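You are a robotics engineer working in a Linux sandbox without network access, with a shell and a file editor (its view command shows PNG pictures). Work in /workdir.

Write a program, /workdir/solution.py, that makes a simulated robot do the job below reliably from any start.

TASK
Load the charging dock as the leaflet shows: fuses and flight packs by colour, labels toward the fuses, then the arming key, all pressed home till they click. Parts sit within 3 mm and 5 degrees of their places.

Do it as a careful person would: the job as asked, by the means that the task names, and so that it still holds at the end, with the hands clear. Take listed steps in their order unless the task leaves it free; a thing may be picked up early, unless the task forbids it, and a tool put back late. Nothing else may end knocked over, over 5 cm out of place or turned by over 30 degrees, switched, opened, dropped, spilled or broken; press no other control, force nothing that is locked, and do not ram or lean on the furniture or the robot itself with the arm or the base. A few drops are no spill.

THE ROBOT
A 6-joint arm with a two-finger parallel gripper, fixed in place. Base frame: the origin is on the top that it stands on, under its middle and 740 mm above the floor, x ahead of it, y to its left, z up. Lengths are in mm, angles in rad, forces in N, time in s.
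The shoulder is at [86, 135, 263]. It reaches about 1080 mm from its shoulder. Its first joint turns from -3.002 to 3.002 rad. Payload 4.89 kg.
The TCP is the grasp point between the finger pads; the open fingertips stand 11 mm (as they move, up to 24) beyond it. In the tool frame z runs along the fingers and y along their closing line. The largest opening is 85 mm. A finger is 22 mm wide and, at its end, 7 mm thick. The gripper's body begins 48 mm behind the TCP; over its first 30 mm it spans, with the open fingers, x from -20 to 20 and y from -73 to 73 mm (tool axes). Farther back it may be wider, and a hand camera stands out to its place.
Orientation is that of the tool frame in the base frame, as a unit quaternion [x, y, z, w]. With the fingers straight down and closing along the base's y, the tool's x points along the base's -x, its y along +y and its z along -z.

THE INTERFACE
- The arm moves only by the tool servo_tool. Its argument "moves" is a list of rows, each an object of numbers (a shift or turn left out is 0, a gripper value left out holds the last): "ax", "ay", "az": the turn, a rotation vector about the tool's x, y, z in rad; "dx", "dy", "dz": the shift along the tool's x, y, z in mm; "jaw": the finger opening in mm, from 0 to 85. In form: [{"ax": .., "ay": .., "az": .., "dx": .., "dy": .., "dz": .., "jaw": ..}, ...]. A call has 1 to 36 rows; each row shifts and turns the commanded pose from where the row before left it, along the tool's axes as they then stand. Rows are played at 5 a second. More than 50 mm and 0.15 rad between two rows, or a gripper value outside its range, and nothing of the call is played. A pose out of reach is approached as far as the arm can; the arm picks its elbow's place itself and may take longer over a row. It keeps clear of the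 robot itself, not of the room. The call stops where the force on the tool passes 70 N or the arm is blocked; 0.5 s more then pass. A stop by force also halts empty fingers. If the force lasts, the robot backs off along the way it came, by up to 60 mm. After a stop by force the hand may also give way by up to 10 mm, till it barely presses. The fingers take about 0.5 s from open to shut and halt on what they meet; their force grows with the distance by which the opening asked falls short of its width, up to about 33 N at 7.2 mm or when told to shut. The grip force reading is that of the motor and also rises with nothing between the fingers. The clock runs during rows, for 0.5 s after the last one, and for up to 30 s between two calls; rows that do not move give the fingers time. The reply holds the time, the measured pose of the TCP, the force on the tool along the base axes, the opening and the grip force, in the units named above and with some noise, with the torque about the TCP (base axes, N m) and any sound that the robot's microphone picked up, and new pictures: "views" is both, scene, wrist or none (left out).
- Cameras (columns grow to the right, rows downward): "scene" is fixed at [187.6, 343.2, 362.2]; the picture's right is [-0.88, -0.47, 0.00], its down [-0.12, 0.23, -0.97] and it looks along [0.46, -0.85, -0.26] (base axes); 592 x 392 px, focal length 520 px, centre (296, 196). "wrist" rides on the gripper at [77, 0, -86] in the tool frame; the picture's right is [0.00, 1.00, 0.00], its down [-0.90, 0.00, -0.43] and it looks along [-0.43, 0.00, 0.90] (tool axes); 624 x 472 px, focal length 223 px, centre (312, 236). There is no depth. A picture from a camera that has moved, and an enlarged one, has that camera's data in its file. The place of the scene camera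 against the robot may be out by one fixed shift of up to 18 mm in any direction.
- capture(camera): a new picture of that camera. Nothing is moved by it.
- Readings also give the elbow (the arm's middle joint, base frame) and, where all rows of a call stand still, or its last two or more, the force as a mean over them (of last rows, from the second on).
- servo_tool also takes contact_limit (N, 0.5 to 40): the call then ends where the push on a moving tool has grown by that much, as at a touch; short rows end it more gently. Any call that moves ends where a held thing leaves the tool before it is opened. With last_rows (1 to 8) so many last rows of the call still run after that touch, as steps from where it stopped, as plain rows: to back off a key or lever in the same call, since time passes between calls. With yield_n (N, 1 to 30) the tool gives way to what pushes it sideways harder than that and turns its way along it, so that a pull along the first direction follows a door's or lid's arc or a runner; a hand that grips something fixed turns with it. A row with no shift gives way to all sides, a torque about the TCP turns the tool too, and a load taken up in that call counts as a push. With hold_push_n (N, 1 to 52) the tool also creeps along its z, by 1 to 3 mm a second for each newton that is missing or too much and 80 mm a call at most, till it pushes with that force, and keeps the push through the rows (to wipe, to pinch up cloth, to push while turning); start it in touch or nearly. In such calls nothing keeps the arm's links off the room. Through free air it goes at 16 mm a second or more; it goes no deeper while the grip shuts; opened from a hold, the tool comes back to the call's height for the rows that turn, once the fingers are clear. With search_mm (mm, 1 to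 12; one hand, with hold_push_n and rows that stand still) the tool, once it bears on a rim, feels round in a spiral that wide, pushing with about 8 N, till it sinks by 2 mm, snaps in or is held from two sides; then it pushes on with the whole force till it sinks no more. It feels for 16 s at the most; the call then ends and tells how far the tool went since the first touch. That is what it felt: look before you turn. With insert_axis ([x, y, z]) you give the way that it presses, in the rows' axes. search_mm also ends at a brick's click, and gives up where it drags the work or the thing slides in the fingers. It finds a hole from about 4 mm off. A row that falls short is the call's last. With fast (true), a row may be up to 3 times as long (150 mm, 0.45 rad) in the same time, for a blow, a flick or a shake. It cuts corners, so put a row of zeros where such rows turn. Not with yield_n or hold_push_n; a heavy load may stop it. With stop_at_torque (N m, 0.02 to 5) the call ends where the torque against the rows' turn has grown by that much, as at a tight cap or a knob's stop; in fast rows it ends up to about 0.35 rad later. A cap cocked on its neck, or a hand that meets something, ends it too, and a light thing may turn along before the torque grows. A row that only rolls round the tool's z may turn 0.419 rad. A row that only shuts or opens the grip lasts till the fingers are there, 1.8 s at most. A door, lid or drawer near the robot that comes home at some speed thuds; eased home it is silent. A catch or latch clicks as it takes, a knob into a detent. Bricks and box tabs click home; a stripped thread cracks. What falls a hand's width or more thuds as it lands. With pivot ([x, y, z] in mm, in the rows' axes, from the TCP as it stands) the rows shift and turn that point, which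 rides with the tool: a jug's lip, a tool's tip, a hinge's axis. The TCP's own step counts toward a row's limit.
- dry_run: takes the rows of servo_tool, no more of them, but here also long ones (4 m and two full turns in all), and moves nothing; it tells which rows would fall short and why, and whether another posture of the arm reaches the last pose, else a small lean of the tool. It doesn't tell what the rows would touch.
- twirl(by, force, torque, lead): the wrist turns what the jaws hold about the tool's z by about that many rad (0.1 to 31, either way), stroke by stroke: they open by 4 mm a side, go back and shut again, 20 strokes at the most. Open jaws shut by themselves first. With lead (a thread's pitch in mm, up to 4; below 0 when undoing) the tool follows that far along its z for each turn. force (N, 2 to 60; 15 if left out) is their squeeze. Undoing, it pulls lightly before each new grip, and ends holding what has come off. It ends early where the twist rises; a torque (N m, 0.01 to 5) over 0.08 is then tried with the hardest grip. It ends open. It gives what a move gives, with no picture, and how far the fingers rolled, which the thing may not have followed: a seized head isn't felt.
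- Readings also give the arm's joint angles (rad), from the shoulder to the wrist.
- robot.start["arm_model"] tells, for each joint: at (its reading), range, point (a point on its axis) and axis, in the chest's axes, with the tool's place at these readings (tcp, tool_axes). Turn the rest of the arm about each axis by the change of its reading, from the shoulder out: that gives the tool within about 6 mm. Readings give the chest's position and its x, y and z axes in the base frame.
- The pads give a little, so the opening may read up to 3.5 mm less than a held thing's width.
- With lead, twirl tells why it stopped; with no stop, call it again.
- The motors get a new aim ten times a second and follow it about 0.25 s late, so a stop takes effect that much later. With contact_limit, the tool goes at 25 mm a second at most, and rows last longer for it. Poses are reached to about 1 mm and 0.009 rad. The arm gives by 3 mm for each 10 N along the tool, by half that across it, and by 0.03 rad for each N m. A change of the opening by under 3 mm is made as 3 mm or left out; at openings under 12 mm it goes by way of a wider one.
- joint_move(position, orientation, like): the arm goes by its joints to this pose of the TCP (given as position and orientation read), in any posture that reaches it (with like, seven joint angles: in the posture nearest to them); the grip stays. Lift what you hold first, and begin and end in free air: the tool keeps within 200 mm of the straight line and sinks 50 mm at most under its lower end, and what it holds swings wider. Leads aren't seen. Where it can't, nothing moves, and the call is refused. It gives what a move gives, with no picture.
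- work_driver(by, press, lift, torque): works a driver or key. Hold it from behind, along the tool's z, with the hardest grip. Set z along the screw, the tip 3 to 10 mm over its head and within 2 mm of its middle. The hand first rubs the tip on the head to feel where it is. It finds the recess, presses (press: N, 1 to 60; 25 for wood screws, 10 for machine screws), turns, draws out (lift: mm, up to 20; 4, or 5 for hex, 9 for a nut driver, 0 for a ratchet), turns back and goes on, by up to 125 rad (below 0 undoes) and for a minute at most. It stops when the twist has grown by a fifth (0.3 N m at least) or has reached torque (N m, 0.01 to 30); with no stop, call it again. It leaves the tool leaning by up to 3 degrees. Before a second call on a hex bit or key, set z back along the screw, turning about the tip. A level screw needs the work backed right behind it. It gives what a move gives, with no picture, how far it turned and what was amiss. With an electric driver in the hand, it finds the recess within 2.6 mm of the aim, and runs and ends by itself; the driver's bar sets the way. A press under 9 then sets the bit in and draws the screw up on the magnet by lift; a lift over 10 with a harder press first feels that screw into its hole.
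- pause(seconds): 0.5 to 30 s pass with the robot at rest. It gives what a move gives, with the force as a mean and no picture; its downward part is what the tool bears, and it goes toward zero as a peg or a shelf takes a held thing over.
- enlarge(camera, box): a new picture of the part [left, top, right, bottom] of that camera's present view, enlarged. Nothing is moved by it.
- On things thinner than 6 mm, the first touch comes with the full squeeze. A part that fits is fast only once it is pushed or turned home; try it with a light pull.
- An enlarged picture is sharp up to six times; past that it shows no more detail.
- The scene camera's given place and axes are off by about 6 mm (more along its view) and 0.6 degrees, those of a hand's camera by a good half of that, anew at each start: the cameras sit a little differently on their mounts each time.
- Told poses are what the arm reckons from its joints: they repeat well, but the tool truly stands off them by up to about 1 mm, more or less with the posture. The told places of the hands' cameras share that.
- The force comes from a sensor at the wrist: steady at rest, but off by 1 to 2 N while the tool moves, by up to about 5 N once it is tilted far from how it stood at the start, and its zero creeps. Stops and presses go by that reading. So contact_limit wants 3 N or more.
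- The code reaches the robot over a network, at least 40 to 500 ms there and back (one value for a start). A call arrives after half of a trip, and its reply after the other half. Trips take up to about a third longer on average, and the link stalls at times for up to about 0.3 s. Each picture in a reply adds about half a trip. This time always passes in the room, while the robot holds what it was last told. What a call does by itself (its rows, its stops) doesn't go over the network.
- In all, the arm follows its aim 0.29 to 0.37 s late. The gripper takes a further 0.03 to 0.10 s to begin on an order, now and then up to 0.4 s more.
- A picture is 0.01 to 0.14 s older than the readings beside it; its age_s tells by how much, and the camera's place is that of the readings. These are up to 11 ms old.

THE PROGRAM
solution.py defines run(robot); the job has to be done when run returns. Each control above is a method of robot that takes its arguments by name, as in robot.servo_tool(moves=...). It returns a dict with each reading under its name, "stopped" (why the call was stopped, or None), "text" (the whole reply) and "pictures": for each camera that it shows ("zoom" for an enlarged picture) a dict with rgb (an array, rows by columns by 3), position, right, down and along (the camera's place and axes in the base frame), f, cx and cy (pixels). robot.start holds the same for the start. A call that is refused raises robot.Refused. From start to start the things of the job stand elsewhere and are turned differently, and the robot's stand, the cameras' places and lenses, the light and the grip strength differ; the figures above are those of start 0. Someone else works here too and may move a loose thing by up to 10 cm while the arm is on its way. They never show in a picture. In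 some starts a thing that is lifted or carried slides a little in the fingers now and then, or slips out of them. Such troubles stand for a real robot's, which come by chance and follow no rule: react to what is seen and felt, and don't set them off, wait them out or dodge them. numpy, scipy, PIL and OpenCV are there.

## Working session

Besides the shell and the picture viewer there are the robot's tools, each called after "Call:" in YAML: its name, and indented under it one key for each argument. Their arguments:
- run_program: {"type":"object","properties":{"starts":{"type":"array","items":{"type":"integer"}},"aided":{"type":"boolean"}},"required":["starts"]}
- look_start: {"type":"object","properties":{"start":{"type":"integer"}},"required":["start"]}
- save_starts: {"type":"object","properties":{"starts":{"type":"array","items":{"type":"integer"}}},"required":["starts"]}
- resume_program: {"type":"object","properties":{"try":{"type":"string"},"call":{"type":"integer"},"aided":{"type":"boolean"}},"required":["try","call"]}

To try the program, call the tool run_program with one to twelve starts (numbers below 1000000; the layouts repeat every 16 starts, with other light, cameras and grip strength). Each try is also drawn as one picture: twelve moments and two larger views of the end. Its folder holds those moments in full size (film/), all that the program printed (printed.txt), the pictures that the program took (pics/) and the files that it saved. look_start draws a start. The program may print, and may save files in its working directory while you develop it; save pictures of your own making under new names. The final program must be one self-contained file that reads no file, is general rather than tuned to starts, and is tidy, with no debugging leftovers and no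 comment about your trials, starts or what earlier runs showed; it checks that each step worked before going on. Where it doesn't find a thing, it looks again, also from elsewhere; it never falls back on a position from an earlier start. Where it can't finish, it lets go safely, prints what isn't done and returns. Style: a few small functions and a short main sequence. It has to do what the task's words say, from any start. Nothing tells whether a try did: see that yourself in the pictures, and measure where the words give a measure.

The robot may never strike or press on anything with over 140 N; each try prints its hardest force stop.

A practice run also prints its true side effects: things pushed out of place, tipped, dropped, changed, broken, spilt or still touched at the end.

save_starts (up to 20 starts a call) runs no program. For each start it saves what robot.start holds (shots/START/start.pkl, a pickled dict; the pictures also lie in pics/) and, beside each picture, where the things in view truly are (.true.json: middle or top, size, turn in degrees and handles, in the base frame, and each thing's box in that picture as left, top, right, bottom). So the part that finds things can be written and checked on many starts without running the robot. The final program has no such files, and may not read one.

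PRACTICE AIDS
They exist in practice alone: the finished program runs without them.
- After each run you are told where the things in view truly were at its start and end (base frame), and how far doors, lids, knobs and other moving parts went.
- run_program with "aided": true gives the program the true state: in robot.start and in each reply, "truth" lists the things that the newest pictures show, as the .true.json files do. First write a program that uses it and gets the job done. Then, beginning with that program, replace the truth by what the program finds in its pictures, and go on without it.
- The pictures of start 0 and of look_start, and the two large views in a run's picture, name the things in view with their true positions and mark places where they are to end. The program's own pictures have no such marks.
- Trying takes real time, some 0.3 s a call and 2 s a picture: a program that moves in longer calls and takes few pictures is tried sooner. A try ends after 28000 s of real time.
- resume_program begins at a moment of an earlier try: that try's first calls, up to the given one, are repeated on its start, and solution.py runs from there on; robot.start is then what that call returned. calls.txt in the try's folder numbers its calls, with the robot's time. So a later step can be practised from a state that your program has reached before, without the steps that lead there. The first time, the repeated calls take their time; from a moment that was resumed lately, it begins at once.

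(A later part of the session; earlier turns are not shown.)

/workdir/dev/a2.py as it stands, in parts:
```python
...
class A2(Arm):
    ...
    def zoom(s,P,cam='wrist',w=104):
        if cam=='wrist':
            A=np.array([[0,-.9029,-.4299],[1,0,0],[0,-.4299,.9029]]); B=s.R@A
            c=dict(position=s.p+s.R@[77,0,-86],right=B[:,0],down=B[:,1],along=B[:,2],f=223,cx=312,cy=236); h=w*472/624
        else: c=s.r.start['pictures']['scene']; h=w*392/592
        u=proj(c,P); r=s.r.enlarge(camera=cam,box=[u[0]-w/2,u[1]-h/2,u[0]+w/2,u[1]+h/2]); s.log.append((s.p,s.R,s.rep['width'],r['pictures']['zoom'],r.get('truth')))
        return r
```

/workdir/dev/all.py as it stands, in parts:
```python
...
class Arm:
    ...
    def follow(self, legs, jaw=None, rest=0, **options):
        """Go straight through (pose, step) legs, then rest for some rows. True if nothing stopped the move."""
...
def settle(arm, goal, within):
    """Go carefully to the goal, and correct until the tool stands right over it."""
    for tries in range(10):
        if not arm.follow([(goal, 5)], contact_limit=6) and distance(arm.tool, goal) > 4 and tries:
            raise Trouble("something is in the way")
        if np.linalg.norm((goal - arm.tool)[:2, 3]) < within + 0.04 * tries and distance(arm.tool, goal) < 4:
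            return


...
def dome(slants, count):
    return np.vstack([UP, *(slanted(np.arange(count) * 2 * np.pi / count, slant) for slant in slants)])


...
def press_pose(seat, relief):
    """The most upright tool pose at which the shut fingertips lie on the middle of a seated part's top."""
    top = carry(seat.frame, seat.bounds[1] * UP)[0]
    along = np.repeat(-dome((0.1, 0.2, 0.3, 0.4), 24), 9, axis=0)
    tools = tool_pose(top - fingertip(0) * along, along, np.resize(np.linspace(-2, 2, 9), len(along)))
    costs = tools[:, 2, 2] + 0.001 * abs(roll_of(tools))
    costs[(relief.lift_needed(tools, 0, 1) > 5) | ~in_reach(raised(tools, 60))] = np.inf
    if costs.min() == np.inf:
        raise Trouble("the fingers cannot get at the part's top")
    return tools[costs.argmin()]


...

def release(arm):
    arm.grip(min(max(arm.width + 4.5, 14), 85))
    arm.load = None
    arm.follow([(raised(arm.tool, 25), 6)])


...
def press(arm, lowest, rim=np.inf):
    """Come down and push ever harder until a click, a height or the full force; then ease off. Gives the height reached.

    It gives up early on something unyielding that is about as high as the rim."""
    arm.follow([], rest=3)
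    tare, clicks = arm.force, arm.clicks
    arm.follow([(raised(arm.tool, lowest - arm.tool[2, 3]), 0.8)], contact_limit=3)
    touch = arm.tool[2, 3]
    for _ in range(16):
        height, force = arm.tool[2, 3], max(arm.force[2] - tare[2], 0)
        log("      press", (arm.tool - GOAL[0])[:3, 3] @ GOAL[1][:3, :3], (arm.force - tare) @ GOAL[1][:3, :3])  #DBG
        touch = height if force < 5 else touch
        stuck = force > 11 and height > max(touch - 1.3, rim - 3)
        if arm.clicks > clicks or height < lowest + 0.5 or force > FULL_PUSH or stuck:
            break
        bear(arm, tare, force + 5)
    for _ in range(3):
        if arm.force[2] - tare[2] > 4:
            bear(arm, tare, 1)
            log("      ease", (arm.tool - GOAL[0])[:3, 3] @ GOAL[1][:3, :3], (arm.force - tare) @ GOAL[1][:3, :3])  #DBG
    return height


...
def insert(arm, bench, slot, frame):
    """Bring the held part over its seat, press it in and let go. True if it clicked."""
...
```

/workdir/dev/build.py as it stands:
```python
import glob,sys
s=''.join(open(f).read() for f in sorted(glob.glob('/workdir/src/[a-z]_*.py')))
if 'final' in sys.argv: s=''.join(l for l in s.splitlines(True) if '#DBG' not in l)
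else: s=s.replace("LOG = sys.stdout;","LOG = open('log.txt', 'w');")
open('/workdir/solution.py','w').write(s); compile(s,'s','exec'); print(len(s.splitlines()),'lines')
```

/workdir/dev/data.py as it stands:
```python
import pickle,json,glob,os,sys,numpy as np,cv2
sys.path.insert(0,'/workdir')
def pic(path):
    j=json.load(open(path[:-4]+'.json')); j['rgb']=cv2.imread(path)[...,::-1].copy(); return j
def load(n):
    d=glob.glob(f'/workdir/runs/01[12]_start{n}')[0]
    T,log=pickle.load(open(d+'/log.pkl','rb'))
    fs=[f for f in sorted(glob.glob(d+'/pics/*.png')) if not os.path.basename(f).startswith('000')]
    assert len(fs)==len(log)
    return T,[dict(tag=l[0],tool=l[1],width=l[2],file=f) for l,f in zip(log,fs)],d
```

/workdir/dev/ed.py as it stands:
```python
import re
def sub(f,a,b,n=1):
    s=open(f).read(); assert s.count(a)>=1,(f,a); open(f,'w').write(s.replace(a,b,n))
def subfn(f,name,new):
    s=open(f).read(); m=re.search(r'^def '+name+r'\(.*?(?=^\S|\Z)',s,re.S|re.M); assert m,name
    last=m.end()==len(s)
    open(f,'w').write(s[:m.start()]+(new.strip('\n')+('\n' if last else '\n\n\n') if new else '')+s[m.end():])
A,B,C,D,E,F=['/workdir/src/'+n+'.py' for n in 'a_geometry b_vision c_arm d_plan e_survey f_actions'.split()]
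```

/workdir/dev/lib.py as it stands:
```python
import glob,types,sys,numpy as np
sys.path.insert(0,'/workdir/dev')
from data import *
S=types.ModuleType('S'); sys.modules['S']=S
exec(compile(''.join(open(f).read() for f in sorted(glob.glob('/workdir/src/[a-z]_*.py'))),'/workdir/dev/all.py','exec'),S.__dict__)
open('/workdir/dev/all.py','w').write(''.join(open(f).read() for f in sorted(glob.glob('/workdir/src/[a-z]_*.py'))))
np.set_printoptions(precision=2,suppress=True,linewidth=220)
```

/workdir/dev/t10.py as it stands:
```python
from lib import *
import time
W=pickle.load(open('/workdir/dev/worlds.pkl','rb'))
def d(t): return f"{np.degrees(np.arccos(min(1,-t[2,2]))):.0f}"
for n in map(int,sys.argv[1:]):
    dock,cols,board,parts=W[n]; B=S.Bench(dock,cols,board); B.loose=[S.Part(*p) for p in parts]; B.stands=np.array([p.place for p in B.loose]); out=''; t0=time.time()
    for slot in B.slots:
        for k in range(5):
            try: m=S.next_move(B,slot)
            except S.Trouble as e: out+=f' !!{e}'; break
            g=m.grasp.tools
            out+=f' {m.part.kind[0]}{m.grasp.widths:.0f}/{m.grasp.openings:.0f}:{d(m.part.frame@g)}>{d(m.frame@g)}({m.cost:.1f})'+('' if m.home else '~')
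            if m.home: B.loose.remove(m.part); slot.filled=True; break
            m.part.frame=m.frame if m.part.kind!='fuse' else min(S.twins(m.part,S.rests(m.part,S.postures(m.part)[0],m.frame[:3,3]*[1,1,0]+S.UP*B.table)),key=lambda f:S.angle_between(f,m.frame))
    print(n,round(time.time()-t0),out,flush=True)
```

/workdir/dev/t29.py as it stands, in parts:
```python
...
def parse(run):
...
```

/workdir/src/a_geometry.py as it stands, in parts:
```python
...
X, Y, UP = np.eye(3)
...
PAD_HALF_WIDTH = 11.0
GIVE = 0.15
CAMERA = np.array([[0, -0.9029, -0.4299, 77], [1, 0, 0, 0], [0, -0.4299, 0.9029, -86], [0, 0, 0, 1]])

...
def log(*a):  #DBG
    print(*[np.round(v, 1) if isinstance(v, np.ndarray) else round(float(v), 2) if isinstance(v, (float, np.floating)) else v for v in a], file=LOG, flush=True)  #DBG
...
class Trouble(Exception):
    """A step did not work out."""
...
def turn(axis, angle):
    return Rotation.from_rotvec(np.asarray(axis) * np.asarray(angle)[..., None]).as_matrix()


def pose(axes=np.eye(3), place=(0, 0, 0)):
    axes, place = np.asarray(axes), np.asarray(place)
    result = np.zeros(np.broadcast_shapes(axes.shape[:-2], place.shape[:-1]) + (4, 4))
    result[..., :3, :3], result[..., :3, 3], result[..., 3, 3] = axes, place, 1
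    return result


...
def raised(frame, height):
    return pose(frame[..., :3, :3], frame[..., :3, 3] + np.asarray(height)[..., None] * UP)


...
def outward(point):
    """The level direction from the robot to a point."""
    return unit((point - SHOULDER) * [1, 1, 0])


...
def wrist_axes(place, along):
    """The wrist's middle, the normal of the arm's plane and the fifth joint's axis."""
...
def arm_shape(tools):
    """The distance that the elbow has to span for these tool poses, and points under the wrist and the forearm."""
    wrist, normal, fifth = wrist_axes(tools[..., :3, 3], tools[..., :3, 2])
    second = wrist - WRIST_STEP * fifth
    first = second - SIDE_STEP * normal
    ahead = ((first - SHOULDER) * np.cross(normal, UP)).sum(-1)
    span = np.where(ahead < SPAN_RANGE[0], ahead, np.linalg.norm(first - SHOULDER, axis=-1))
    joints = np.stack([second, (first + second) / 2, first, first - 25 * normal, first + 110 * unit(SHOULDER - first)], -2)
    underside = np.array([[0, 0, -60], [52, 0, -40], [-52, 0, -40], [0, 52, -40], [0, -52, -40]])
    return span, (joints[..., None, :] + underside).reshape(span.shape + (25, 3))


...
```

```bash
cd /workdir && python3 dev/t29.py key '018_*' '017_*' | cut -c1-330; grep -n "TROUBLE\|^call" runs/018_start71/log.txt | tail -16 | cut -c1-170
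```

```text
54 0 True 0 (0,0) 12.5/1 12.5/6 6.7/-0 3.6/0 1.1/2 1.0/6 0.9/12 -0.3/15 y-0.1
64 0 True 0 (0,0) 1.4/0 1.2/7 1.1/14 0.2/19 y-0.0
65 15 True 0 (0,0) 0.8/1 0.6/9 -0.2/13 y-0.1
66 0 True 0 (0,0) 0.8/1 0.6/8 0.3/15 -0.6/20 y0.1
67 45 None 0 (0,0) 12.8/-1 13.1/2 13.0/4 12.9/5 12.8/7 12.8/8 12.7/8 12.6/9 12.6/13 y0.0 | (0,1) 13.5/1 13.5/4 13.5/6 13.6/9 13.5/11 13.6/13 y3.7 | (0,-1) 13.1/1 13.2/3 13.3/6 13.3/7 13.3/9 13.2/10 13.1/11 13.1/13 y0.3 | (1,0) 12.9/1 13.0/4 13.0/7 12.9/7 12.9/11 12.8/10 12.8/12 y1.2 | (-1,0) 13.8/1 13.4/3 13.2/5 13.2/7 12.4/8 12
67 45 True 0 (0,0) 1.2/1 1.2/3 1.1/5 1.0/6 1.0/8 1.0/9 0.9/11 0.8/12 0.7/13 -0.3/15 y0.0
68 0 True 0 (0,0) 0.1/0 -0.1/7 -0.2/14 -0.9/18 y0.0
70 0 True 0 (0,0) 1.3/0 1.2/5 1.0/11 -0.4/14 y0.2
71 45 False 0 (0,0) 13.1/0 13.5/4 13.4/5 9.4/0 7.8/1 6.7/0 4.8/0 4.5/1 3.7/2 1.9/1 1.9/4 1.8/3 1.8/6 1.8/8 1.7/9 1.7/11 y0.8
71 45 False 0 (0,0) 7.9/-1 5.8/1 4.7/0 3.3/1 3.3/1 2.0/1 1.9/3 1.9/5 1.8/6 1.7/7 1.7/9 1.6/10 1.2/12 1.2/13 1.1/15 0.8/15 y0.3
71 45 False 0 (0,0) 11.1/-0 8.4/0 8.0/2 6.8/-0 6.7/3 4.6/0 4.1/3 1.9/-1 1.6/3 1.6/3 1.6/6 1.5/6 1.5/6 1.5/10 1.5/9 1.4/13 y1.6
71 40 False 0 (0,0) 8.8/0 6.6/-0 5.9/2 4.7/2 3.0/-1 1.6/1 1.5/4 1.6/5 1.4/6 1.4/8 1.3/9 1.3/12 1.3/14 1.3/15 1.2/16 1.2/20 y0.4
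71 45 False 0 (0,0) 13.9/-0 11.6/0 9.8/0 9.7/2 7.6/-1 6.6/0 4.0/-1 2.5/-0 2.2/1 2.1/4 2.1/3 2.0/4 1.7/5 1.7/8 1.6/8 1.5/10 y1.9
71 45 False 0 (0,0) 13.7/-0 13.8/4 13.8/3 13.7/5 13.7/6 8.6/0 6.6/0 6.3/1 4.7/0 2.5/-0 2.1/2 1.9/3 2.0/6 1.9/4 1.8/8 1.8/10 y0.5
73 0 True 0 (0,0) 13.7/1 10.3/0 7.4/0 5.3/0 1.8/1 1.7/5 1.6/10 0.7/14 y-0.8
77 0 True 0 (0,0) 12.5/0 9.3/-0 6.4/0 3.5/0 0.9/2 0.7/8 -0.1/14 y0.1
48 0 True 0 (0,0) 14.9/1 14.8/8 14.6/16 y-0.1 | (0,1) 15.7/1 15.7/8 15.6/15 y1.1 | (0,-1) 2.9/1 2.7/8 1.6/14 y-0.9
49 10 True 0 (0,0) 12.3/0 9.2/-0 6.8/1 3.7/2 0.7/0 0.6/8 0.4/13 -0.5/18 y0.1
53 0 True 0 (0,0) 13.4/0 13.1/6 7.5/1 4.7/0 1.6/0 1.4/8 1.2/15 0.2/20 y0.8
55 45 True 0 (0,0) 1.4/2 1.3/5 1.3/6 1.2/7 1.2/8 1.1/10 1.1/12 1.0/13 0.9/14 0.9/15 0.1/16 y-0.0
56 0 True 0 (0,0) 15.0/1 11.7/1 8.8/1 5.7/0 3.1/2 3.0/8 2.8/15 2.0/21 y-0.0
58 10 True 0 (0,0) 1.1/0 1.0/6 0.9/11 -0.2/13 y0.3
59 5 True 0 (0,0) 12.9/0 12.8/8 12.6/15 y0.1 | (0,1) 13.0/1 12.8/8 12.7/16 y0.7 | (0,-1) 12.9/0 12.9/8 12.8/16 y-1.3 | (1,0) 12.1/-0 9.3/0 6.4/-0 3.6/1 0.3/3 0.2/8 -0.5/13 y-0.2
60 0 True 0 (0,0) 12.6/0 12.6/7 12.5/15 y-0.2 | (0,1) 13.3/1 13.2/8 12.6/13 y-0.1 | (0,-1) 12.6/-0 9.5/0 6.5/-0 3.9/1 0.9/2 0.8/7 -0.4/13 y-0.5
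62 45 True 0 (0,0) 0.8/1 0.8/4 0.7/5 0.6/6 0.6/8 0.5/9 0.5/11 0.5/13 0.3/14 -0.5/14 y0.1
63 0 True 0 (0,0) 1.1/1 0.9/7 1.0/13 -0.1/18 y0.2
363:call 729 the yellow pack of channel 6 <- pack [877.5 -77.8 -34.5] home 8.93 23.0 [35. 35.]
390:call 771 the arming key <- key [1002.5 -370.4  -46.6] [ 912.  -325.1  -46.5] 13.8 20.8 [30. 30.]
398:call 795 the arming key <- key [ 912.  -325.3  -46.1] home 9.91 10.0 [45. 45.]
426:TROUBLE the fingers cannot get at the part's top call 842
433:call 873 the arming key <- key [1058.5 -304.2  -22.8] home 13.13 10.0 [45. 45.]
435:TROUBLE the green key is not where it was call 877
440:call 901 the arming key <- key [1058.5 -304.2  -22.8] home 13.52 10.0 [45. 45.]
468:TROUBLE the fingers cannot get at the part's top call 944
475:call 975 the arming key <- key [1056.1 -304.5  -22.9] home 13.0 10.0 [45. 45.]
503:TROUBLE the fingers cannot get at the part's top call 1015
510:call 1046 the arming key <- key [1055.6 -304.7  -22.8] home 13.4 10.0 [40. 40.]
538:TROUBLE the fingers cannot get at the part's top call 1085
545:call 1117 the arming key <- key [1054.7 -305.1  -22.8] home 13.52 10.0 [45. 45.]
571:TROUBLE the fingers cannot get at the part's top call 1156
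578:call 1188 the arming key <- key [1056.2 -304.6  -22.8] home 14.52 10.0 [45. 45.]
604:TROUBLE the fingers cannot get at the part's top call 1227
```

```bash
cd /workdir && cat > dev/t30.py <<'EOF'
from lib import *
from t29 import *
import gzip,json
rows=[]
for run in sorted(glob.glob('/workdir/runs/01[78]_*')):
    try: D=pickle.load(gzip.open(run+'/dump.pkl.gz'))
    except Exception: continue
    txt=open(run+'/log.txt').read()
    tj=[f for f in sorted(glob.glob(run+'/pics/*.true.json'))]
    yaw=None
    for f in tj[::-1]:
        t=json.load(open(f)); t=t if isinstance(t,list) else t.get('things',t)
        d=[x for x in t if x['name']=='charging dock']
        if d: yaw=np.radians(d[0]['yaw']); dc=d[0]['centre']; break
    R=S.turn(S.UP,yaw)
    for c in parse(run):
        if not c['hand']: continue
        cand=[d for d in D if d['truth'][0] is not None and np.allclose(np.round(d['truth'][0],1),c['hand'][1:4],atol=0.06)]
        if not cand: continue
        al=cand[0]['tool'][:3,2]@R
        for p in c['probes']:
            r=np.array(p['rows'])
            for a,b in zip(r[:-1],r[1:]):
                ex=a[3:6]-(max(a[5],0)+5)*S.UP; sh=0.15*(ex+3*al*(al@ex))
                if a[5]>2.5 and b[5]>2.5: rows.append([c['kind']=='fuse',dc[2]<0,*al,*(sh-(b[:3]-a[:3])),*(b[3:6]-a[3:6]),*(b[:3]-a[:3])])
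rows=np.array(rows); np.save('/tmp/rows.npy',rows); print(len(rows))
for far in (0,1):
  for lo,hi in ((0,12),(12,30),(30,50)):
    lean=np.degrees(np.arccos(-rows[:,4].clip(-1,1))); m=(rows[:,1]==far)&(lean>=lo)&(lean<hi)&(abs(rows[:,2])<0.15)
    r=rows[m]
    if len(r)<8: continue
    sg=np.where(r[:,3]<0,-1,1)
    U=np.column_stack([r[:,6]*sg,r[:,7]]); Fv=np.column_stack([r[:,9]*sg,r[:,10]])
    K=-np.linalg.lstsq(U,Fv,rcond=None)[0].T
    print('far',far,'lean',lo,hi,len(r),'K',K.ravel(),'C',np.linalg.inv(K).ravel(),'res',(Fv+U@K.T).std(0),'mean dF',Fv.mean(0),'U',U.mean(0))
EOF
cd dev && python3 t30.py
```

```text
Traceback (most recent call last):
  File "/workdir/dev/t30.py", line 15, in <module>
    R=S.turn(S.UP,yaw)
  File "/workdir/dev/all.py", line 63, in turn
    return Rotation.from_rotvec(np.asarray(axis) * np.asarray(angle)[..., None]).as_matrix()
                                ~~~~~~~~~~~~~~~~~^~~~~~~~~~~~~~~~~~~~~~~~~~~~~~
TypeError: unsupported operand type(s) for *: 'float' and 'NoneType'
```

```bash
cd /workdir/dev && ls ../runs/018_start57/pics | head -5; python3 - <<'EOF'
s=open('t30.py').read()
a=s.index("    tj=");b=s.index("    R=S.turn")
s=s[:a]+"""    n=int(run.split('start')[1])%16; dk=W[16+n][0]; yaw=np.arctan2(dk[1,0],dk[0,0]); dc=dk[:3,3]
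"""+s[b:]
s=s.replace("rows=[]\n","rows=[]; W=pickle.load(open('/workdir/dev/worlds.pkl','rb'))\n",1)
open('t30.py','w').write(s)
EOF
python3 t30.py
```

```text
000_scene.json
000_scene.png
000_wrist.json
000_wrist.png
004_wrist.json
1890
far 0 lean 0 12 455 K [0.06 0.05 0.07 2.09] C [18.62 -0.41 -0.64  0.49] res [0.98 0.96] mean dF [0.04 2.03] U [ 0.01 -0.97]
far 0 lean 12 30 10 K [ 2.04 -0.3   0.01  2.62] C [ 0.49  0.06 -0.    0.38] res [0.98 0.55] mean dF [-0.17  1.37] U [ 0.09 -0.58]
far 0 lean 30 50 626 K [ 2.34 -0.05 -0.15  2.04] C [0.43 0.01 0.03 0.49] res [1.1  1.02] mean dF [-0.16  1.35] U [ 0.08 -0.66]
far 1 lean 0 12 71 K [ 0.45 -0.13 -0.55  1.6 ] C [2.49 0.2  0.86 0.7 ] res [1.35 0.66] mean dF [-0.03  1.76] U [-0.09 -1.09]
far 1 lean 12 30 186 K [ 2.41 -0.58 -0.33  1.49] C [0.44 0.17 0.1  0.71] res [1.37 0.77] mean dF [-0.18  1.37] U [-0.13 -0.91]
far 1 lean 30 50 487 K [ 3.41 -0.65 -0.55  1.52] C [0.31 0.13 0.11 0.71] res [1.55 0.76] mean dF [0.05 1.21] U [-0.13 -0.82]
```

```bash
cd /workdir/dev && python3 - <<'EOF'
s=open('t30.py').read()
a=s.index("            for a,b in zip");
s=s[:a]+'''            U=np.zeros(3); F=np.zeros(3); n=0
            for a,b in zip(r[:-1],r[1:]):
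                ex=a[3:6]-(max(a[5],0)+5)*S.UP; sh=0.15*(ex+3*al*(al@ex))
                if a[5]>2.5 and b[5]>a[5]-1: U+=sh-(b[:3]-a[:3]); F+=b[3:6]-a[3:6]; n+=1
            if F[2]>7:
                T=cand[0]['tool']; o=S.outward(T[:3,3]); Q=np.column_stack([o,np.cross(S.UP,o),S.UP])
                rows.append([dc[2]<0,n,*(T[:3,2]@Q),*(R@U@Q),*(R@F@Q),np.linalg.norm((T[:3,3]-S.SHOULDER)[:2])])
rows=np.array(rows); print(len(rows))
for far in (0,1):
  r=rows[rows[:,0]==far]
  al,U,F=r[:,2:5],r[:,5:8],r[:,8:11]
  for k,nm in enumerate(('out','tan')):
    A=np.column_stack([F[:,k],F[:,2],F[:,2]*al[:,k]*-al[:,2]]); c=np.linalg.lstsq(A,-U[:,k],rcond=None)[0]; print(far,nm,'per F_lat, F_z, F_z*s*c',c,'res',(A@c+U[:,k]).std(),'of',U[:,k].std())
  A=np.column_stack([F[:,2],F[:,2]*(1-al[:,2]**2),r[:,1]]); c=np.linalg.lstsq(A,-U[:,2],rcond=None)[0]; print(far,'z per F_z, F_z*s^2, step',c,'res',(A@c+U[:,2]).std())
  for lo,hi in ((0,12),(12,30),(30,50)):
    lean=np.degrees(np.arccos(-al[:,2].clip(-1,1))); m=(lean>=lo)&(lean<hi)
    if m.sum(): print('   ',lo,m.sum(),'U',U[m].mean(0),'F',F[m].mean(0),'al',al[m].mean(0),'n',r[m,1].mean())
'''
open('t31.py','w').write(s)
EOF
python3 t31.py
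```

```text
322
0 out per F_lat, F_z, F_z*s*c [ 0.08  0.08 -0.06] res 0.40002806534763397 of 0.46155369366938337
0 tan per F_lat, F_z, F_z*s*c [ 0.16 -0.01 -0.11] res 0.3561917134406255 of 0.549856274211634
0 z per F_z, F_z*s^2, step [ 0.36 -0.1   0.32] res 0.6043737583653482
    0 111 U [-0.51  0.09 -4.65] F [-1.69  0.19 10.05] al [-0.  0. -1.] n 3.063063063063063
    12 3 U [-0.68 -0.23 -4.91] F [-1.4   1.69 11.37] al [ 0.16 -0.25 -0.88] n 4.666666666666667
    30 101 U [-0.83 -0.62 -5.32] F [-1.46  1.08 11.22] al [ 0.06 -0.58 -0.8 ] n 5.217821782178218
1 out per F_lat, F_z, F_z*s*c [0.18 0.09 0.04] res 0.4941822396541184 of 0.7661646265172617
1 tan per F_lat, F_z, F_z*s*c [ 0.16 -0.01 -0.13] res 0.3318835070219674 of 0.45079713363409796
1 z per F_z, F_z*s^2, step [ 0.54 -0.03  0.21] res 0.5949216498399217
    0 15 U [-0.54  0.08 -6.49] F [-2.35  0.47 10.66] al [ 0.09 -0.01 -0.99] n 4.2
    12 33 U [-0.75  0.09 -7.1 ] F [-2.44  0.63 11.06] al [ 0.31  0.03 -0.93] n 5.666666666666667
    30 59 U [-1.07  0.28 -7.59] F [-0.82  0.17 11.5 ] al [ 0.6   0.16 -0.77] n 7.372881355932203
```

```bash
cd /workdir/runs && for s in 66 67 65; do echo "== $s"; grep -v "press \[\|ease \[\|probe" 018_start$s/log.txt | grep -B5 "TROUBLE" | cut -c1-175; done; cd ..; python3 dev/t29.py pack '018_start67' '018_start71' '018_start66' | cut -c1-200
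```

```text
== 66
   part red fuse [ 654.1 -103.4    2.2] moved [ 0.2 -0.2 -0.3] [0. 1. 0.] yaw -150.16
call 350 the red fuse of channel 4 <- fuse [ 654.1 -103.4    1.8] home 5.92 18.9 [55. 35.]
   line up 48 0.12 [-0.2 -0.   0.1] 0.45
      STOP stopped in row 6: the arm was blocked (forearm on something outside); the commanded pose is now the measured one call 360
      STOP stopped in row 19: the arm was blocked (forearm on something outside); the commanded pose is now the measured one call 361
TROUBLE something is under the fingers call 361
--
   fit yellow fuse [ 605.9 -103.2    5.8] fuse [ 605.9 -106.1    2.4] 0.35
   part yellow fuse [ 605.9 -106.1    2.4] moved [-0.  -2.9 -3.8] [-0.  1. -0.] yaw -163.94
call 618 the yellow fuse of channel 6 <- fuse [ 605.9 -106.1    2.1] home 6.4 18.9 [50. 40.]
   line up 48 0.09 [-0.3 -0.4  0.2] 1.39
   down [ 0.4 -0.1 -0.2] True [ 1.2 -0.5  0.9]
TROUBLE the fingers did not close on the yellow fuse as they should (0.0 mm) call 627
--
   took 29.9 36.0 1666.0
   dock 78 77 0.05 [ 0.3 -0.3 -0.3] 0.08 view [ 75.7  24.1 193.6]
   in hand -0.2 truth [-0.2  0.3 -1. ] -0.14 -0.02
      heard snap servo_tool call 913
   seated True [ 0.5  0.1 -0.4] 1702.6
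TROUBLE no blue pack can be taken call 916
== 67
      heard snap servo_tool call 281
   seated True [ 0.6  1.  -2.9] 488.9
call 284 the red fuse of channel 4 <- fuse [ 742.9 -271.6  -57.3] [ 910.9 -215.5  -57.6] 10.45 19.3 [10. 10.]
   line up 48 0.09 [ 0.1  0.1 -0.1] 0.2
   down [ 0.6 -0.2 -0.4] False [ 0.4 -0.4  0.6]
TROUBLE the fingers did not close on the red fuse as they should (12.7 mm) call 294
--
   down [ 0.7  0.2 -0.5] False [ 2.   1.7 -0.7]
   off centre 0.54
   took 10.4 30.2 1494.6
   dock 65 52 0.09 [ 0.  -0.7  0.1] 0.15 view [ 110.7 -107.2  101.8]
   in hand 0.0 truth [0.1 0.1 0.6] -0.21 0.01
TROUBLE the key did not go into its opening call 1025
== 65
   set [ 0.6  0.1 -0. ] True
   fit blue fuse [ 545.7 -195.9    1.8] fuse [ 546.9 -196.     2.4] 0.29
   part blue fuse [ 546.9 -196.     2.4] moved [ 1.2 -0.  -0.1] [0. 1. 0.] yaw -179.75
call 358 the blue fuse of channel 5 <- fuse [ 546.9 -196.     1.8] home 6.32 18.9 [50. 40.]
   line up 48 0.12 [-0.1  0.1 -0. ] 0.65
TROUBLE something is in the way call 366
67 20 True 0 (0,0) 10.7/2 9.9/4 8.6/5 6.2/5 5.7/7 5.0/11 4.6/12 3.8/14 0.0/11 y-0.3
67 20 True 0 (0,0) 10.2/1 10.0/4 6.8/4 6.0/6 5.8/8 5.2/11 4.8/12 4.1/15 0.2/12 y-0.3
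67 20 True 0 (0,0) 12.6/0 10.7/2 9.0/5 6.5/5 6.1/8 5.3/10 4.8/12 4.6/14 0.3/12 y0.3
67 20 True 0 (0,0) 10.2/0 10.0/3 6.9/4 6.4/7 6.0/8 5.5/11 4.8/14 4.4/15 0.4/12 y0.2
67 20 True 0 (0,0) 9.7/1 9.6/4 6.2/4 5.9/6 5.2/9 5.0/10 4.5/12 4.0/14 -0.0/11 y0.0
67 25 True 0 (0,0) 10.5/1 10.5/4 9.3/5 9.0/7 6.4/6 6.1/8 5.4/10 5.0/12 4.7/13 4.1/16 0.2/12 y-0.5
71 10 True 0 (0,0) 13.0/1 13.0/5 9.1/4 6.6/5 5.9/8 5.2/11 4.6/15 0.5/12 y0.3
71 15 True 0 (0,0) 13.5/1 13.7/6 13.5/10 13.5/13 y0.1 | (0,1) 14.8/1 14.8/6 14.8/8 14.8/13 y2.5 | (0,-1) 10.5/1 9.7/4 8.8/6 6.0/6 5.5/10 4.8/13 0.5/11 y-0.7
71 35 True 0 (0,0) 13.8/0 14.0/4 14.0/8 13.8/8 13.7/9 13.6/11 7.2/3 6.6/6 6.2/8 5.9/9 5.6/10 5.0/12 4.6/14 4.5/13 0.8/11 y-1.2
71 20 True 0 (0,0) 11.3/-0 10.6/3 9.1/5 6.7/4 6.2/8 5.4/11 5.0/12 4.5/15 0.7/10 y0.7
71 25 True 0 (0,0) 13.5/1 13.6/4 13.6/7 13.5/10 13.4/13 y1.0 | (0,1) 14.0/2 14.2/4 14.1/7 14.1/10 13.9/12 y1.1 | (0,-1) 13.0/2 11.4/1 9.6/3 8.9/6 6.7/6 5.9/8 5.6/10 5.3/11 4.9/13 4.5/15 0.5/12 y-0.4
71 35 True 0 (0,0) 13.3/-1 11.0/2 9.9/3 9.0/6 6.7/4 6.4/6 5.9/8 5.6/9 5.5/10 5.1/12 4.7/14 4.5/14 4.0/15 0.5/11 y0.1
66 0 True 0 (0,0) 12.4/0 12.0/6 11.9/11 5.8/4 4.6/9 3.8/12 -0.7/10 y0.5
66 0 True 0 (0,0) 12.1/0 10.1/3 8.6/6 5.7/6 4.9/11 4.1/15 0.1/12 y0.2
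66 0 True 0 (0,0) 10.2/1 9.7/5 6.5/6 5.6/10 4.5/14 0.5/13 y0.3
66 0 True 0 (0,0) 9.2/1 8.9/5 5.8/6 4.6/10 3.6/14 -0.5/11 y0.1
66 0 True 0 (0,0) 9.9/1 9.4/5 6.4/6 5.5/11 4.4/15 0.4/12 y0.2
66 0 True 0 (0,0) 12.1/-0 10.0/3 8.5/6 5.9/6 4.8/11 3.6/15 -0.2/14 y0.2
```

```bash
cd /workdir && grep -n "^call\|TROUBLE\|STOP" runs/018_start66/log.txt | sed -n 5,26p | cut -c1-150; cat runs/018_start66/calls.txt | sed -n '358,362p'; ls runs/018_start66/pics | grep -E "^3[56]" | head -20
```

```text
104:call 291 the yellow fuse of channel 3 <- fuse [ 589.9 -118.5    1.7] home 6.32 18.9 [55. 35.]
123:call 324 the red fuse of channel 4 <- fuse [620.5  -8.1  10. ] [ 653.9 -103.2    2.2] 8.21 18.9 [5. 5.]
131:call 350 the red fuse of channel 4 <- fuse [ 654.1 -103.4    1.8] home 5.92 18.9 [55. 35.]
133:      STOP stopped in row 6: the arm was blocked (forearm on something outside); the commanded pose is now the measured one call 360
134:      STOP stopped in row 19: the arm was blocked (forearm on something outside); the commanded pose is now the measured one call 361
135:TROUBLE something is under the fingers call 361
164:call 478 the red fuse of channel 4 <- fuse [ 653.9 -103.5    1.9] [ 557.9 -119.2    2.2] 8.21 18.9 [0. 0.]
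172:call 503 the red fuse of channel 4 <- fuse [ 558.1 -119.     1.9] home 6.0 18.9 [55. 35.]
191:call 531 the blue fuse of channel 5 <- fuse [671.2  78.7   1.8] [ 573.9 -119.2    2.2] 8.82 18.9 [20. 20.]
199:call 557 the blue fuse of channel 5 <- fuse [ 573.7 -119.     2.1] home 5.34 18.9 [55. 35.]
225:call 594 the yellow fuse of channel 6 <- fuse [542.1  56.    5.7] [ 605.9 -103.2    5.8] 12.23 18.9 [ 5.  49.2]
233:call 618 the yellow fuse of channel 6 <- fuse [ 605.9 -106.1    2.1] home 6.4 18.9 [50. 40.]
236:TROUBLE the fingers did not close on the yellow fuse as they should (0.0 mm) call 627
263:call 738 the yellow fuse of channel 6 <- fuse [ 537.9 -134.9    1.7] [ 557.9 -119.2    2.2] 11.63 18.9 [5. 5.]
271:call 762 the yellow fuse of channel 6 <- fuse [ 558.5 -118.7    1.9] home 5.99 18.9 [55. 35.]
290:call 792 the blue pack of channel 1 <- pack [703.6  35.3  25.4] home 2.61 30.0 [0. 0.]
308:call 820 the red pack of channel 2 <- pack [812.   30.1  25.1] home 2.49 30.0 [0. 0.]
326:call 852 the yellow pack of channel 3 <- pack [892.6   6.7  25.5] home 2.43 30.0 [0. 0.]
343:call 881 the red pack of channel 4 <- pack [ 733.6 -102.4   25. ] home 2.61 30.0 [0. 0.]
360:TROUBLE no blue pack can be taken call 916
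367:call 946 the blue pack of channel 5 <- pack [ 935.7 -229.5   25.2] home 2.47 30.0 [0. 0.]
384:call 972 the yellow pack of channel 6 <- pack [739.6 -17.3  24.8] home 2.49 30.0 [0. 0.]
358 660.8 s servo_tool
359 661.9 s servo_tool
360 664.6 s servo_tool
361 669.9 s servo_tool
362 671.2 s servo_tool
```

View /workdir/runs/018_start66/film.png

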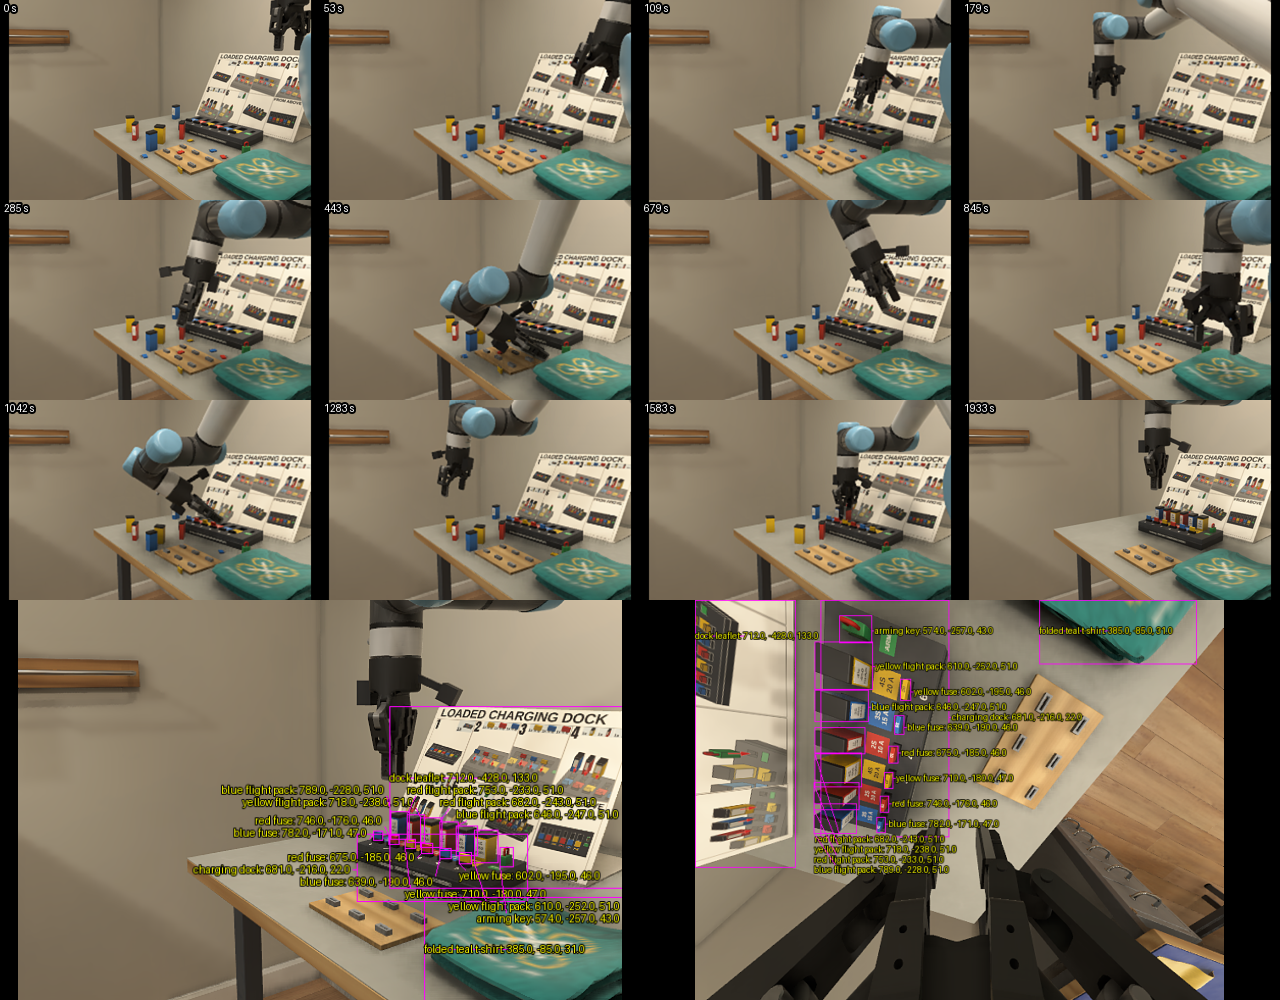

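```bash
cd /workdir/dev && cat > t32.py <<'EOF'
from lib import *
import json
def tools(run,pt):
    for f in sorted(glob.glob(f'/workdir/runs/{run}/pics/*zoom.json')):
        j=json.load(open(f)); 
        yield f,j
run,x,y=sys.argv[1],float(sys.argv[2]),float(sys.argv[3])
k=0
for f,j in tools(run,0):
    if k==0: print(list(j)); k=1
    R=np.column_stack([j['right'],j['down'],j['along']]); cam=S.pose(R,j['position']); T=cam@np.linalg.inv(S.CAMERA)
    if np.hypot(T[0,3]-x,T[1,3]-y)<45 and -T[2,2]<0.7:
        G=S.pose(T[:3,:3],[x,y,18]); G[:3,3]-=18*G[:3,2]*[1,1,0]
        w,n,f5=S.wrist_axes(G[:3,3],G[:3,2]); sec=w-100*f5; fi=sec-134*n
        print(f[-14:],T[:3,3],'along',T[:3,2],'wrist',w,'second',sec,'first',fi)
EOF
python3 t32.py 018_start66 654 -103; python3 t32.py 018_start65 547 -196 | tail -2;  python3 t32.py 018_start66 606 -106 | tail -2; python3 - <<'EOF'
import json,glob
for f in glob.glob('/workdir/shots/*/pics/*scene.true.json')[:40]:
    t=json.load(open(f)); t=t if isinstance(t,list) else t.get('things')
    for x in t:
        if 'shirt' in x['name'] and f.split('/')[3] in('2','18','1','17'): print(f.split('/')[3],{k:v for k,v in x.items() if k!='box'})
EOF
```

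```text
['position', 'right', 'down', 'along', 'f', 'cx', 'cy', 'age_s']
/241_zoom.json [ 627.81 -121.9   101.82] along [-0.41 -0.71 -0.58] wrist [759.63  81.36 157.44] second [674.51  87.81 209.52] first [664.38 -45.81 209.52]
/336_zoom.json [ 626.59 -131.78  102.56] along [-0.59 -0.57 -0.58] wrist [806.36  45.45 157.16] second [732.33  54.33 223.8 ] first [716.37 -78.72 223.8 ]
/399_zoom.json [677.59 -73.54 101.97] along [ 0.41 -0.71 -0.58] wrist [548.7   81.29 157.75] second [472.24  89.66  93.85] first [457.65 -43.54  93.85]
/401_zoom.json [ 615.85 -108.07  101.56] along [ 0.41 -0.71 -0.57] wrist [547.41  82.43 155.59] second [471.68  90.56  90.79] first [457.37 -42.68  90.79]
/678_zoom.json [636.1  -81.41 101.74] along [ 0.2  -0.74 -0.64] wrist [600.72  88.88 173.57] second [508.66  96.65 135.31] first [497.4  -36.88 135.31]
/449_zoom.json [ 512.34 -180.52  101.51] along [-0.   -0.77 -0.64] wrist [547.67   3.8  172.82] second [455.82  29.27 142.59] first [420.   -99.85 142.59]
/512_zoom.json [ 559.41 -173.41  100.7 ] along [-0.72 -0.4  -0.57] wrist [733.   -90.97 156.02] second [664.61 -67.32 225.04] first [ 620.81 -193.96  225.04]
/680_zoom.json [ 567.97 -100.81  101.99] along [ 0.21 -0.74 -0.64] wrist [550.18  85.69 173.  ] second [459.37  94.76 132.12] first [446.05 -38.57 132.12]
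/826_zoom.json [ 596.85 -122.06  102.77] along [-0.41 -0.71 -0.58] wrist [712.58  77.55 157.76] second [627.19  85.   209.26] first [615.54 -48.49 209.26]
2 {'name': 'folded teal t-shirt', 'centre': [383.0, -85.0, 31.0], 'size': [189.0, 229.0, 21.0], 'yaw': -179.0, 'tilt': 0, 'foot_top_z': [18.0, 43.0]}
2 {'name': 'folded teal t-shirt', 'centre': [376.0, -89.0, 10.0], 'size': [189.0, 229.0, 21.0], 'yaw': 179.0, 'tilt': 0, 'foot_top_z': [-2.0, 22.0]}
```

```bash
cd /workdir && grep -B12 -A3 "TROUBLE the key" runs/018_start67/log.txt | cut -c1-120 | tail -8; python3 - <<'EOF'
import sys; sys.path.insert(0,'dev')
from t29 import *
for c in parse('/workdir/runs/018_start67'):
    if c['kind']=='key':
        for p in c['probes']: print(p['at'],p['rows'][0][:3],p['rows'][-1])
EOF
grep "^call.*key\|  dock \|calibr" runs/018_start67/log.txt | cut -c1-140 | tail -22
```

```text
      press [-2.4  2.4 13.5] [-0.9 -2.7  9.9]
      press [-2.5  2.6 13.3] [-1.1 -2.8 11.2]
      ease [-2.8 -0.5 13.2] [0.2 1.7 5.8]
      ease [-3.1 -1.  13.2] [0.2 2.8 3.1]
TROUBLE the key did not go into its opening call 1025
   set [ 0.3  0.6 -0.5] True
   fit green key [ 894.9 -183.5  -46.2] key [ 898.9 -184.2   13.7] 0.17
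   part green key [ 898.9 -184.2   13.7] moved [ 4.  -0.6 -0.2] [0. 0. 1.] yaw 74.98
[0.0, 0.0] [0.2, 0.3, 12.8] [0.3, 0.0, 12.6, -0.7, -5.8, 12.7]
[0.0, 1.0] [0.0, 1.8, 13.5] [0.6, 3.7, 13.6, 0.6, -5.4, 12.6]
[0.0, -1.0] [-0.1, -1.6, 13.1] [-0.1, 0.3, 13.1, -1.1, -4.6, 13.3]
[1.0, 0.0] [0.9, 0.9, 12.9] [0.9, 1.2, 12.8, -0.5, -3.5, 11.7]
[-1.0, 0.0] [-0.8, -0.3, 13.8] [0.2, 1.2, 12.2, 0.7, -1.7, 12.1]
[1.0, 1.0] [0.7, 0.6, 12.5] [0.9, 1.2, 12.3, -0.7, -4.1, 11.4]
[-1.0, 1.0] [-1.3, 1.1, 13.9] [0.0, 2.6, 12.4, 0.8, -4.0, 12.4]
[-1.0, -1.0] [-1.2, -1.4, 13.9] [-1.6, 1.2, 13.8, 0.4, -5.9, 13.6]
[1.0, -1.0] [1.4, -1.1, 12.2] [1.0, -0.2, 11.9, 0.1, -2.6, 12.4]
[0.0, 2.0] [0.0, 2.5, 12.0] [0.1, 3.7, 12.1, -0.2, -3.1, 12.8]
[0.0, -2.0] [0.0, -2.6, 11.7] [0.2, -1.0, 11.5, -1.3, -3.1, 11.1]
[2.0, 0.0] [2.9, 0.2, 13.6] [3.1, 1.6, 13.5, 0.3, -3.7, 11.1]
[-2.0, 0.0] [-2.6, -0.0, 13.6] [-2.5, 2.6, 13.3, -1.1, -2.8, 11.2]
[0.0, 0.0] [-0.3, 0.3, 1.2] [-0.1, 0.0, -0.3, -0.1, -7.5, 15.4]
calibrated [1016.7 -187.7  -24.1] [ 0.2  1.4 -3.4  0.6 -0.3  0.8] [2.6 0.7 0.6 1.3 1.1]
   dock 112 112 0.05 [-0.1 -0.1  0.1] 0.05 view [ -0.7 -53.3 298.7]
   dock 112 112 0.06 [-0.1  0.1 -0.5] 0.02 view [ -0.1 -53.  299.7]
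   dock 101 80 0.09 [-0.   0.6  0.3] 0.02 view [-105.1 -169.7   97.1]
   dock 106 85 0.09 [0.  0.2 0.1] 0.02 view [ -70.1 -167.5  110.3]
   dock 105 95 0.08 [ 0.4 -0.2 -0.1] 0.08 view [ -33.5 -124.5  170.9]
   dock 112 112 0.06 [-0.2 -0.   0.2] 0.06 view [ -0.6 -52.7 300.2]
   dock 89 72 0.08 [0.3 0.2 0.1] 0.04 view [   2.2 -167.6  111. ]
   dock 82 69 0.08 [ 0.1  0.3 -0. ] 0.03 view [  37.6 -167.   110.6]
   dock 76 63 0.07 [ 0.3  0.5 -0.1] 0.04 view [  74.6 -167.6  109.7]
   dock 99 95 0.06 [ 0.2 -0.4  0.2] 0.03 view [-105.8  -87.1  167.6]
   dock 93 88 0.06 [ 0.2 -0.2  0. ] 0.03 view [-70.5 -86.8 169.2]
   dock 90 85 0.06 [ 0.5 -0.3  0.1] 0.01 view [-33.9 -83.8 168.7]
   dock 84 80 0.06 [ 0.1 -0.1  0.2] 0.02 view [  2.7 -85.9 168.5]
   dock 61 57 0.08 [-0.   0.  -0.4] 0.03 view [ 38.8  57.7 220.4]
   dock 50 41 0.07 [ 0.1 -0.2 -0.1] 0.13 view [ 75.2  51.1 225.9]
call 802 the arming key <- key [ 967.  -352.3  -46.3] [ 910.9 -151.5  -46.2] 12.23 20.8 [15. 15.]
call 831 the arming key <- key [ 909.9 -152.4  -46.3] home 9.75 10.0 [45. 45.]
   dock 65 52 0.09 [ 0.  -0.7  0.1] 0.15 view [ 110.7 -107.2  101.8]
   dock 111 106 0.09 [-0.1 -0.2  0.1] 0.08 view [  0.  -52.4 300.8]
call 1061 the arming key <- key [ 898.9 -184.2  -46.4] home 9.56 10.0 [45. 45.]
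   dock 62 52 0.07 [-0.1 -0.6 -0.1] 0.12 view [ 111.  -106.8  101.5]
```

```bash
cd /workdir && cat > /tmp/e3.py <<'EOF'
import sys; sys.path.insert(0,'/workdir/dev')
from ed import *
sub(A,"GIVE = 0.15\n","GIVE_ACROSS, GIVE_UP, GIVE_OUTWARD = 0.17, 0.42, 0.09\n")
subfn(C,'bear','''
def bear(arm, tare, force, anchor):
    """Shift the aim so that the tool bears straight down with a force, and keeps close to a point's plumb line.

    Under a load the arm gives upward, and swings a little outward as it does."""
    excess, place = arm.force - tare - force * UP, arm.tool[:3, 3]
    across = (GIVE_ACROSS * excess + 0.4 * (anchor - place)) * [1, 1, 0]
    shift = across + excess[2] * (GIVE_UP * UP + GIVE_OUTWARD * outward(place))
    arm.follow([(pose(arm.tool[:3, :3], place + shift), 3)], rest=2)
''')
sub(F,"tare, clicks = arm.force, arm.clicks\n","tare, clicks, anchor = arm.force, arm.clicks, arm.tool[:3, 3]\n")
sub(F,"for _ in range(16):\n        height","for _ in range(30):\n        height")
sub(F,"stuck = force > 11 and height > max(touch - 1.3, rim - 3)","stuck = force > 11 and height > max(touch - 0.8, rim - 3)")
sub(F,"bear(arm, tare, force + 5)","bear(arm, tare, force + 4, anchor)")
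sub(F,"bear(arm, tare, 1)","bear(arm, tare, 1, anchor)")
sub(F,"""    release(arm)
    return clicked
""","""    if not clicked and slot.kind == "fuse" and arm.follow([(raised(arm.tool, 12), 1)], contact_limit=7):
        raise Trouble("the fuse did not take hold in its socket")
    release(arm)
    return clicked
""")
sub(D,"dome((0.1, 0.2, 0.3, 0.4), 24)","dome(np.arange(1, 9) / 10, 24)")
sub(A,"underside = np.array([[0, 0, -60], [52, 0, -40], [-52, 0, -40], [0, 52, -40], [0, -52, -40]])","underside = np.array([[0, 0, -80], [52, 0, -60], [-52, 0, -60], [0, 52, -60], [0, -52, -60]])")
sub(C,"""            raise Trouble("something is in the way")""","""            log("   in the way", (arm.tool - goal)[:3, 3], arm.force, goal[:3, 3], goal[:3, 2], goal[:3, 0])  #DBG
            raise Trouble("something is in the way")""")
EOF
python3 /tmp/e3.py && python3 dev/build.py && cd dev && export OMP_NUM_THREADS=1 OPENBLAS_NUM_THREADS=1 && { (timeout 570 python3 t10.py 16 17 18 19 20 21 22 23 > /tmp/a.txt 2>&1 & timeout 570 python3 t10.py 24 25 26 27 28 29 30 31 > /tmp/b.txt 2>&1; wait); cat /tmp/a.txt /tmp/b.txt | awk '{n=0; m=0; for(i=3;i<=NF;i++){n++; if($i ~ /!!/) m++}; printf "%s:%ss,%s moves,%s fail; ", $1,$2,n,m}'; grep -h '!!\|Error' /tmp/a.txt /tmp/b.txt | cut -c1-400; }; grep -B3 -A12 "^survey" ../runs/018_start66/log.txt | grep "survey\|rough\|missing\|fit blue pack" | cut -c1-150
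```

```text
1519 lines
16:43s,21 moves,0 fail; 17:39s,18 moves,0 fail; 18:38s,18 moves,0 fail; 19:54s,19 moves,0 fail; 20:34s,17 moves,0 fail; 21:42s,20 moves,0 fail; 22:37s,18 moves,0 fail; 23:55s,21 moves,0 fail; 24:35s,18 moves,0 fail; 25:36s,17 moves,0 fail; 26:43s,20 moves,0 fail; 27:39s,19 moves,0 fail; 28:36s,17 moves,0 fail; 29:35s,17 moves,0 fail; 30:46s,18 moves,0 fail; 31:30s,16 moves,0 fail; survey 10 0 56.4
   with rough 13
missing {'blue'}
survey 10 12 228.5
   with rough 13
missing {'blue'}
survey 10 10 265.6
   with rough 13
missing {'blue'}
survey 10 8 713.8
   with rough 9
missing {'blue'}
survey 10 9 771.9
   with rough 11
missing {'blue'}
survey 10 7 819.7
   with rough 12
missing {'blue'}
survey 10 5 1222.4
   with rough 10
missing {'blue'}
survey 10 7 1300.7
   with rough 7
missing {'blue'}
survey 10 6 1337.3
   with rough 8
missing {'blue'}
survey 10 2 1748.2
   with rough 4
   fit blue pack [ 946.1 -246.5   21.7] pack [ 935.7 -229.5   25.6] 0.18
```

```bash
cd /workdir/dev && cat data.py | head -30; ls ../runs/018_start66/pics/*wrist.png | head -20 | xargs -n1 basename | tr '\n' ' '; grep -n "calibr\|fit blue" ../runs/018_start66/log.txt | cut -c1-150 | head; cat tile.py
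```

```text
import pickle,json,glob,os,sys,numpy as np,cv2
sys.path.insert(0,'/workdir')
def pic(path):
    j=json.load(open(path[:-4]+'.json')); j['rgb']=cv2.imread(path)[...,::-1].copy(); return j
def load(n):
    d=glob.glob(f'/workdir/runs/01[12]_start{n}')[0]
    T,log=pickle.load(open(d+'/log.pkl','rb'))
    fs=[f for f in sorted(glob.glob(d+'/pics/*.png')) if not os.path.basename(f).startswith('000')]
    assert len(fs)==len(log)
    return T,[dict(tag=l[0],tool=l[1],width=l[2],file=f) for l,f in zip(log,fs)],d
000_wrist.png 002_wrist.png 005_wrist.png 007_wrist.png 010_wrist.png 012_wrist.png 015_wrist.png 017_wrist.png 020_wrist.png 022_wrist.png 025_wrist.png 027_wrist.png 030_wrist.png 032_wrist.png 035_wrist.png 037_wrist.png 040_wrist.png 042_wrist.png 1001_wrist.png 1003_wrist.png 2:calibrated [ 681.7 -217.3   35.7] [ 1.2 -1.2 -0.6 -0.1  0.   0.1] [0.5 0.8 1.8 1.1 0.7]
13:   fit blue fuse [ 591.1 -106.     1.7] fuse [ 591.6 -105.3    1.9] 0.33
22:   fit blue fuse [705.4  20.6   7.7] pack [703.7  35.4  26. ] 0.19
24:   fit blue fuse [670.8  79.1   1.7] fuse [671.4  78.5   2.1] 0.3
43:   fit blue fuse [705.5  14.8  19.7] pack [704.2  35.4  26.9] 0.57
55:   fit blue fuse [ 589.9 -119.2    2.2] fuse [ 589.3 -118.7    2.3] 0.17
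148:   fit blue fuse [ 770.2 -199.4   43.7] pack [ 780.4 -191.9   41.3] 1.27
155:   fit blue fuse [705.6  14.9  19.7] pack [704.2  35.3  25.2] 0.3
159:   fit blue fuse [670.5  74.2   7.7] fuse [671.2  78.7   2.2] 0.28
197:   fit blue fuse [ 573.9 -119.2    2.2] fuse [ 573.7 -119.     2.4] 0.18
import sys,cv2,numpy as np,os
out=sys.argv[1]; n=int(sys.argv[2]); sc=float(sys.argv[3]); fs=sys.argv[4:]
ims=[]
for f in fs:
    im=cv2.imread(f); im=cv2.resize(im,(int(624*sc),int(472*sc)),interpolation=cv2.INTER_AREA if sc<1 else cv2.INTER_CUBIC)
    cv2.putText(im,os.path.basename(f)[:-4],(3,14),0,0.5,(255,0,255),1); ims.append(im)
while len(ims)%n: ims.append(np.zeros_like(ims[0]))
cv2.imwrite(out,np.vstack([np.hstack(ims[i:i+n]) for i in range(0,len(ims),n)]))
```

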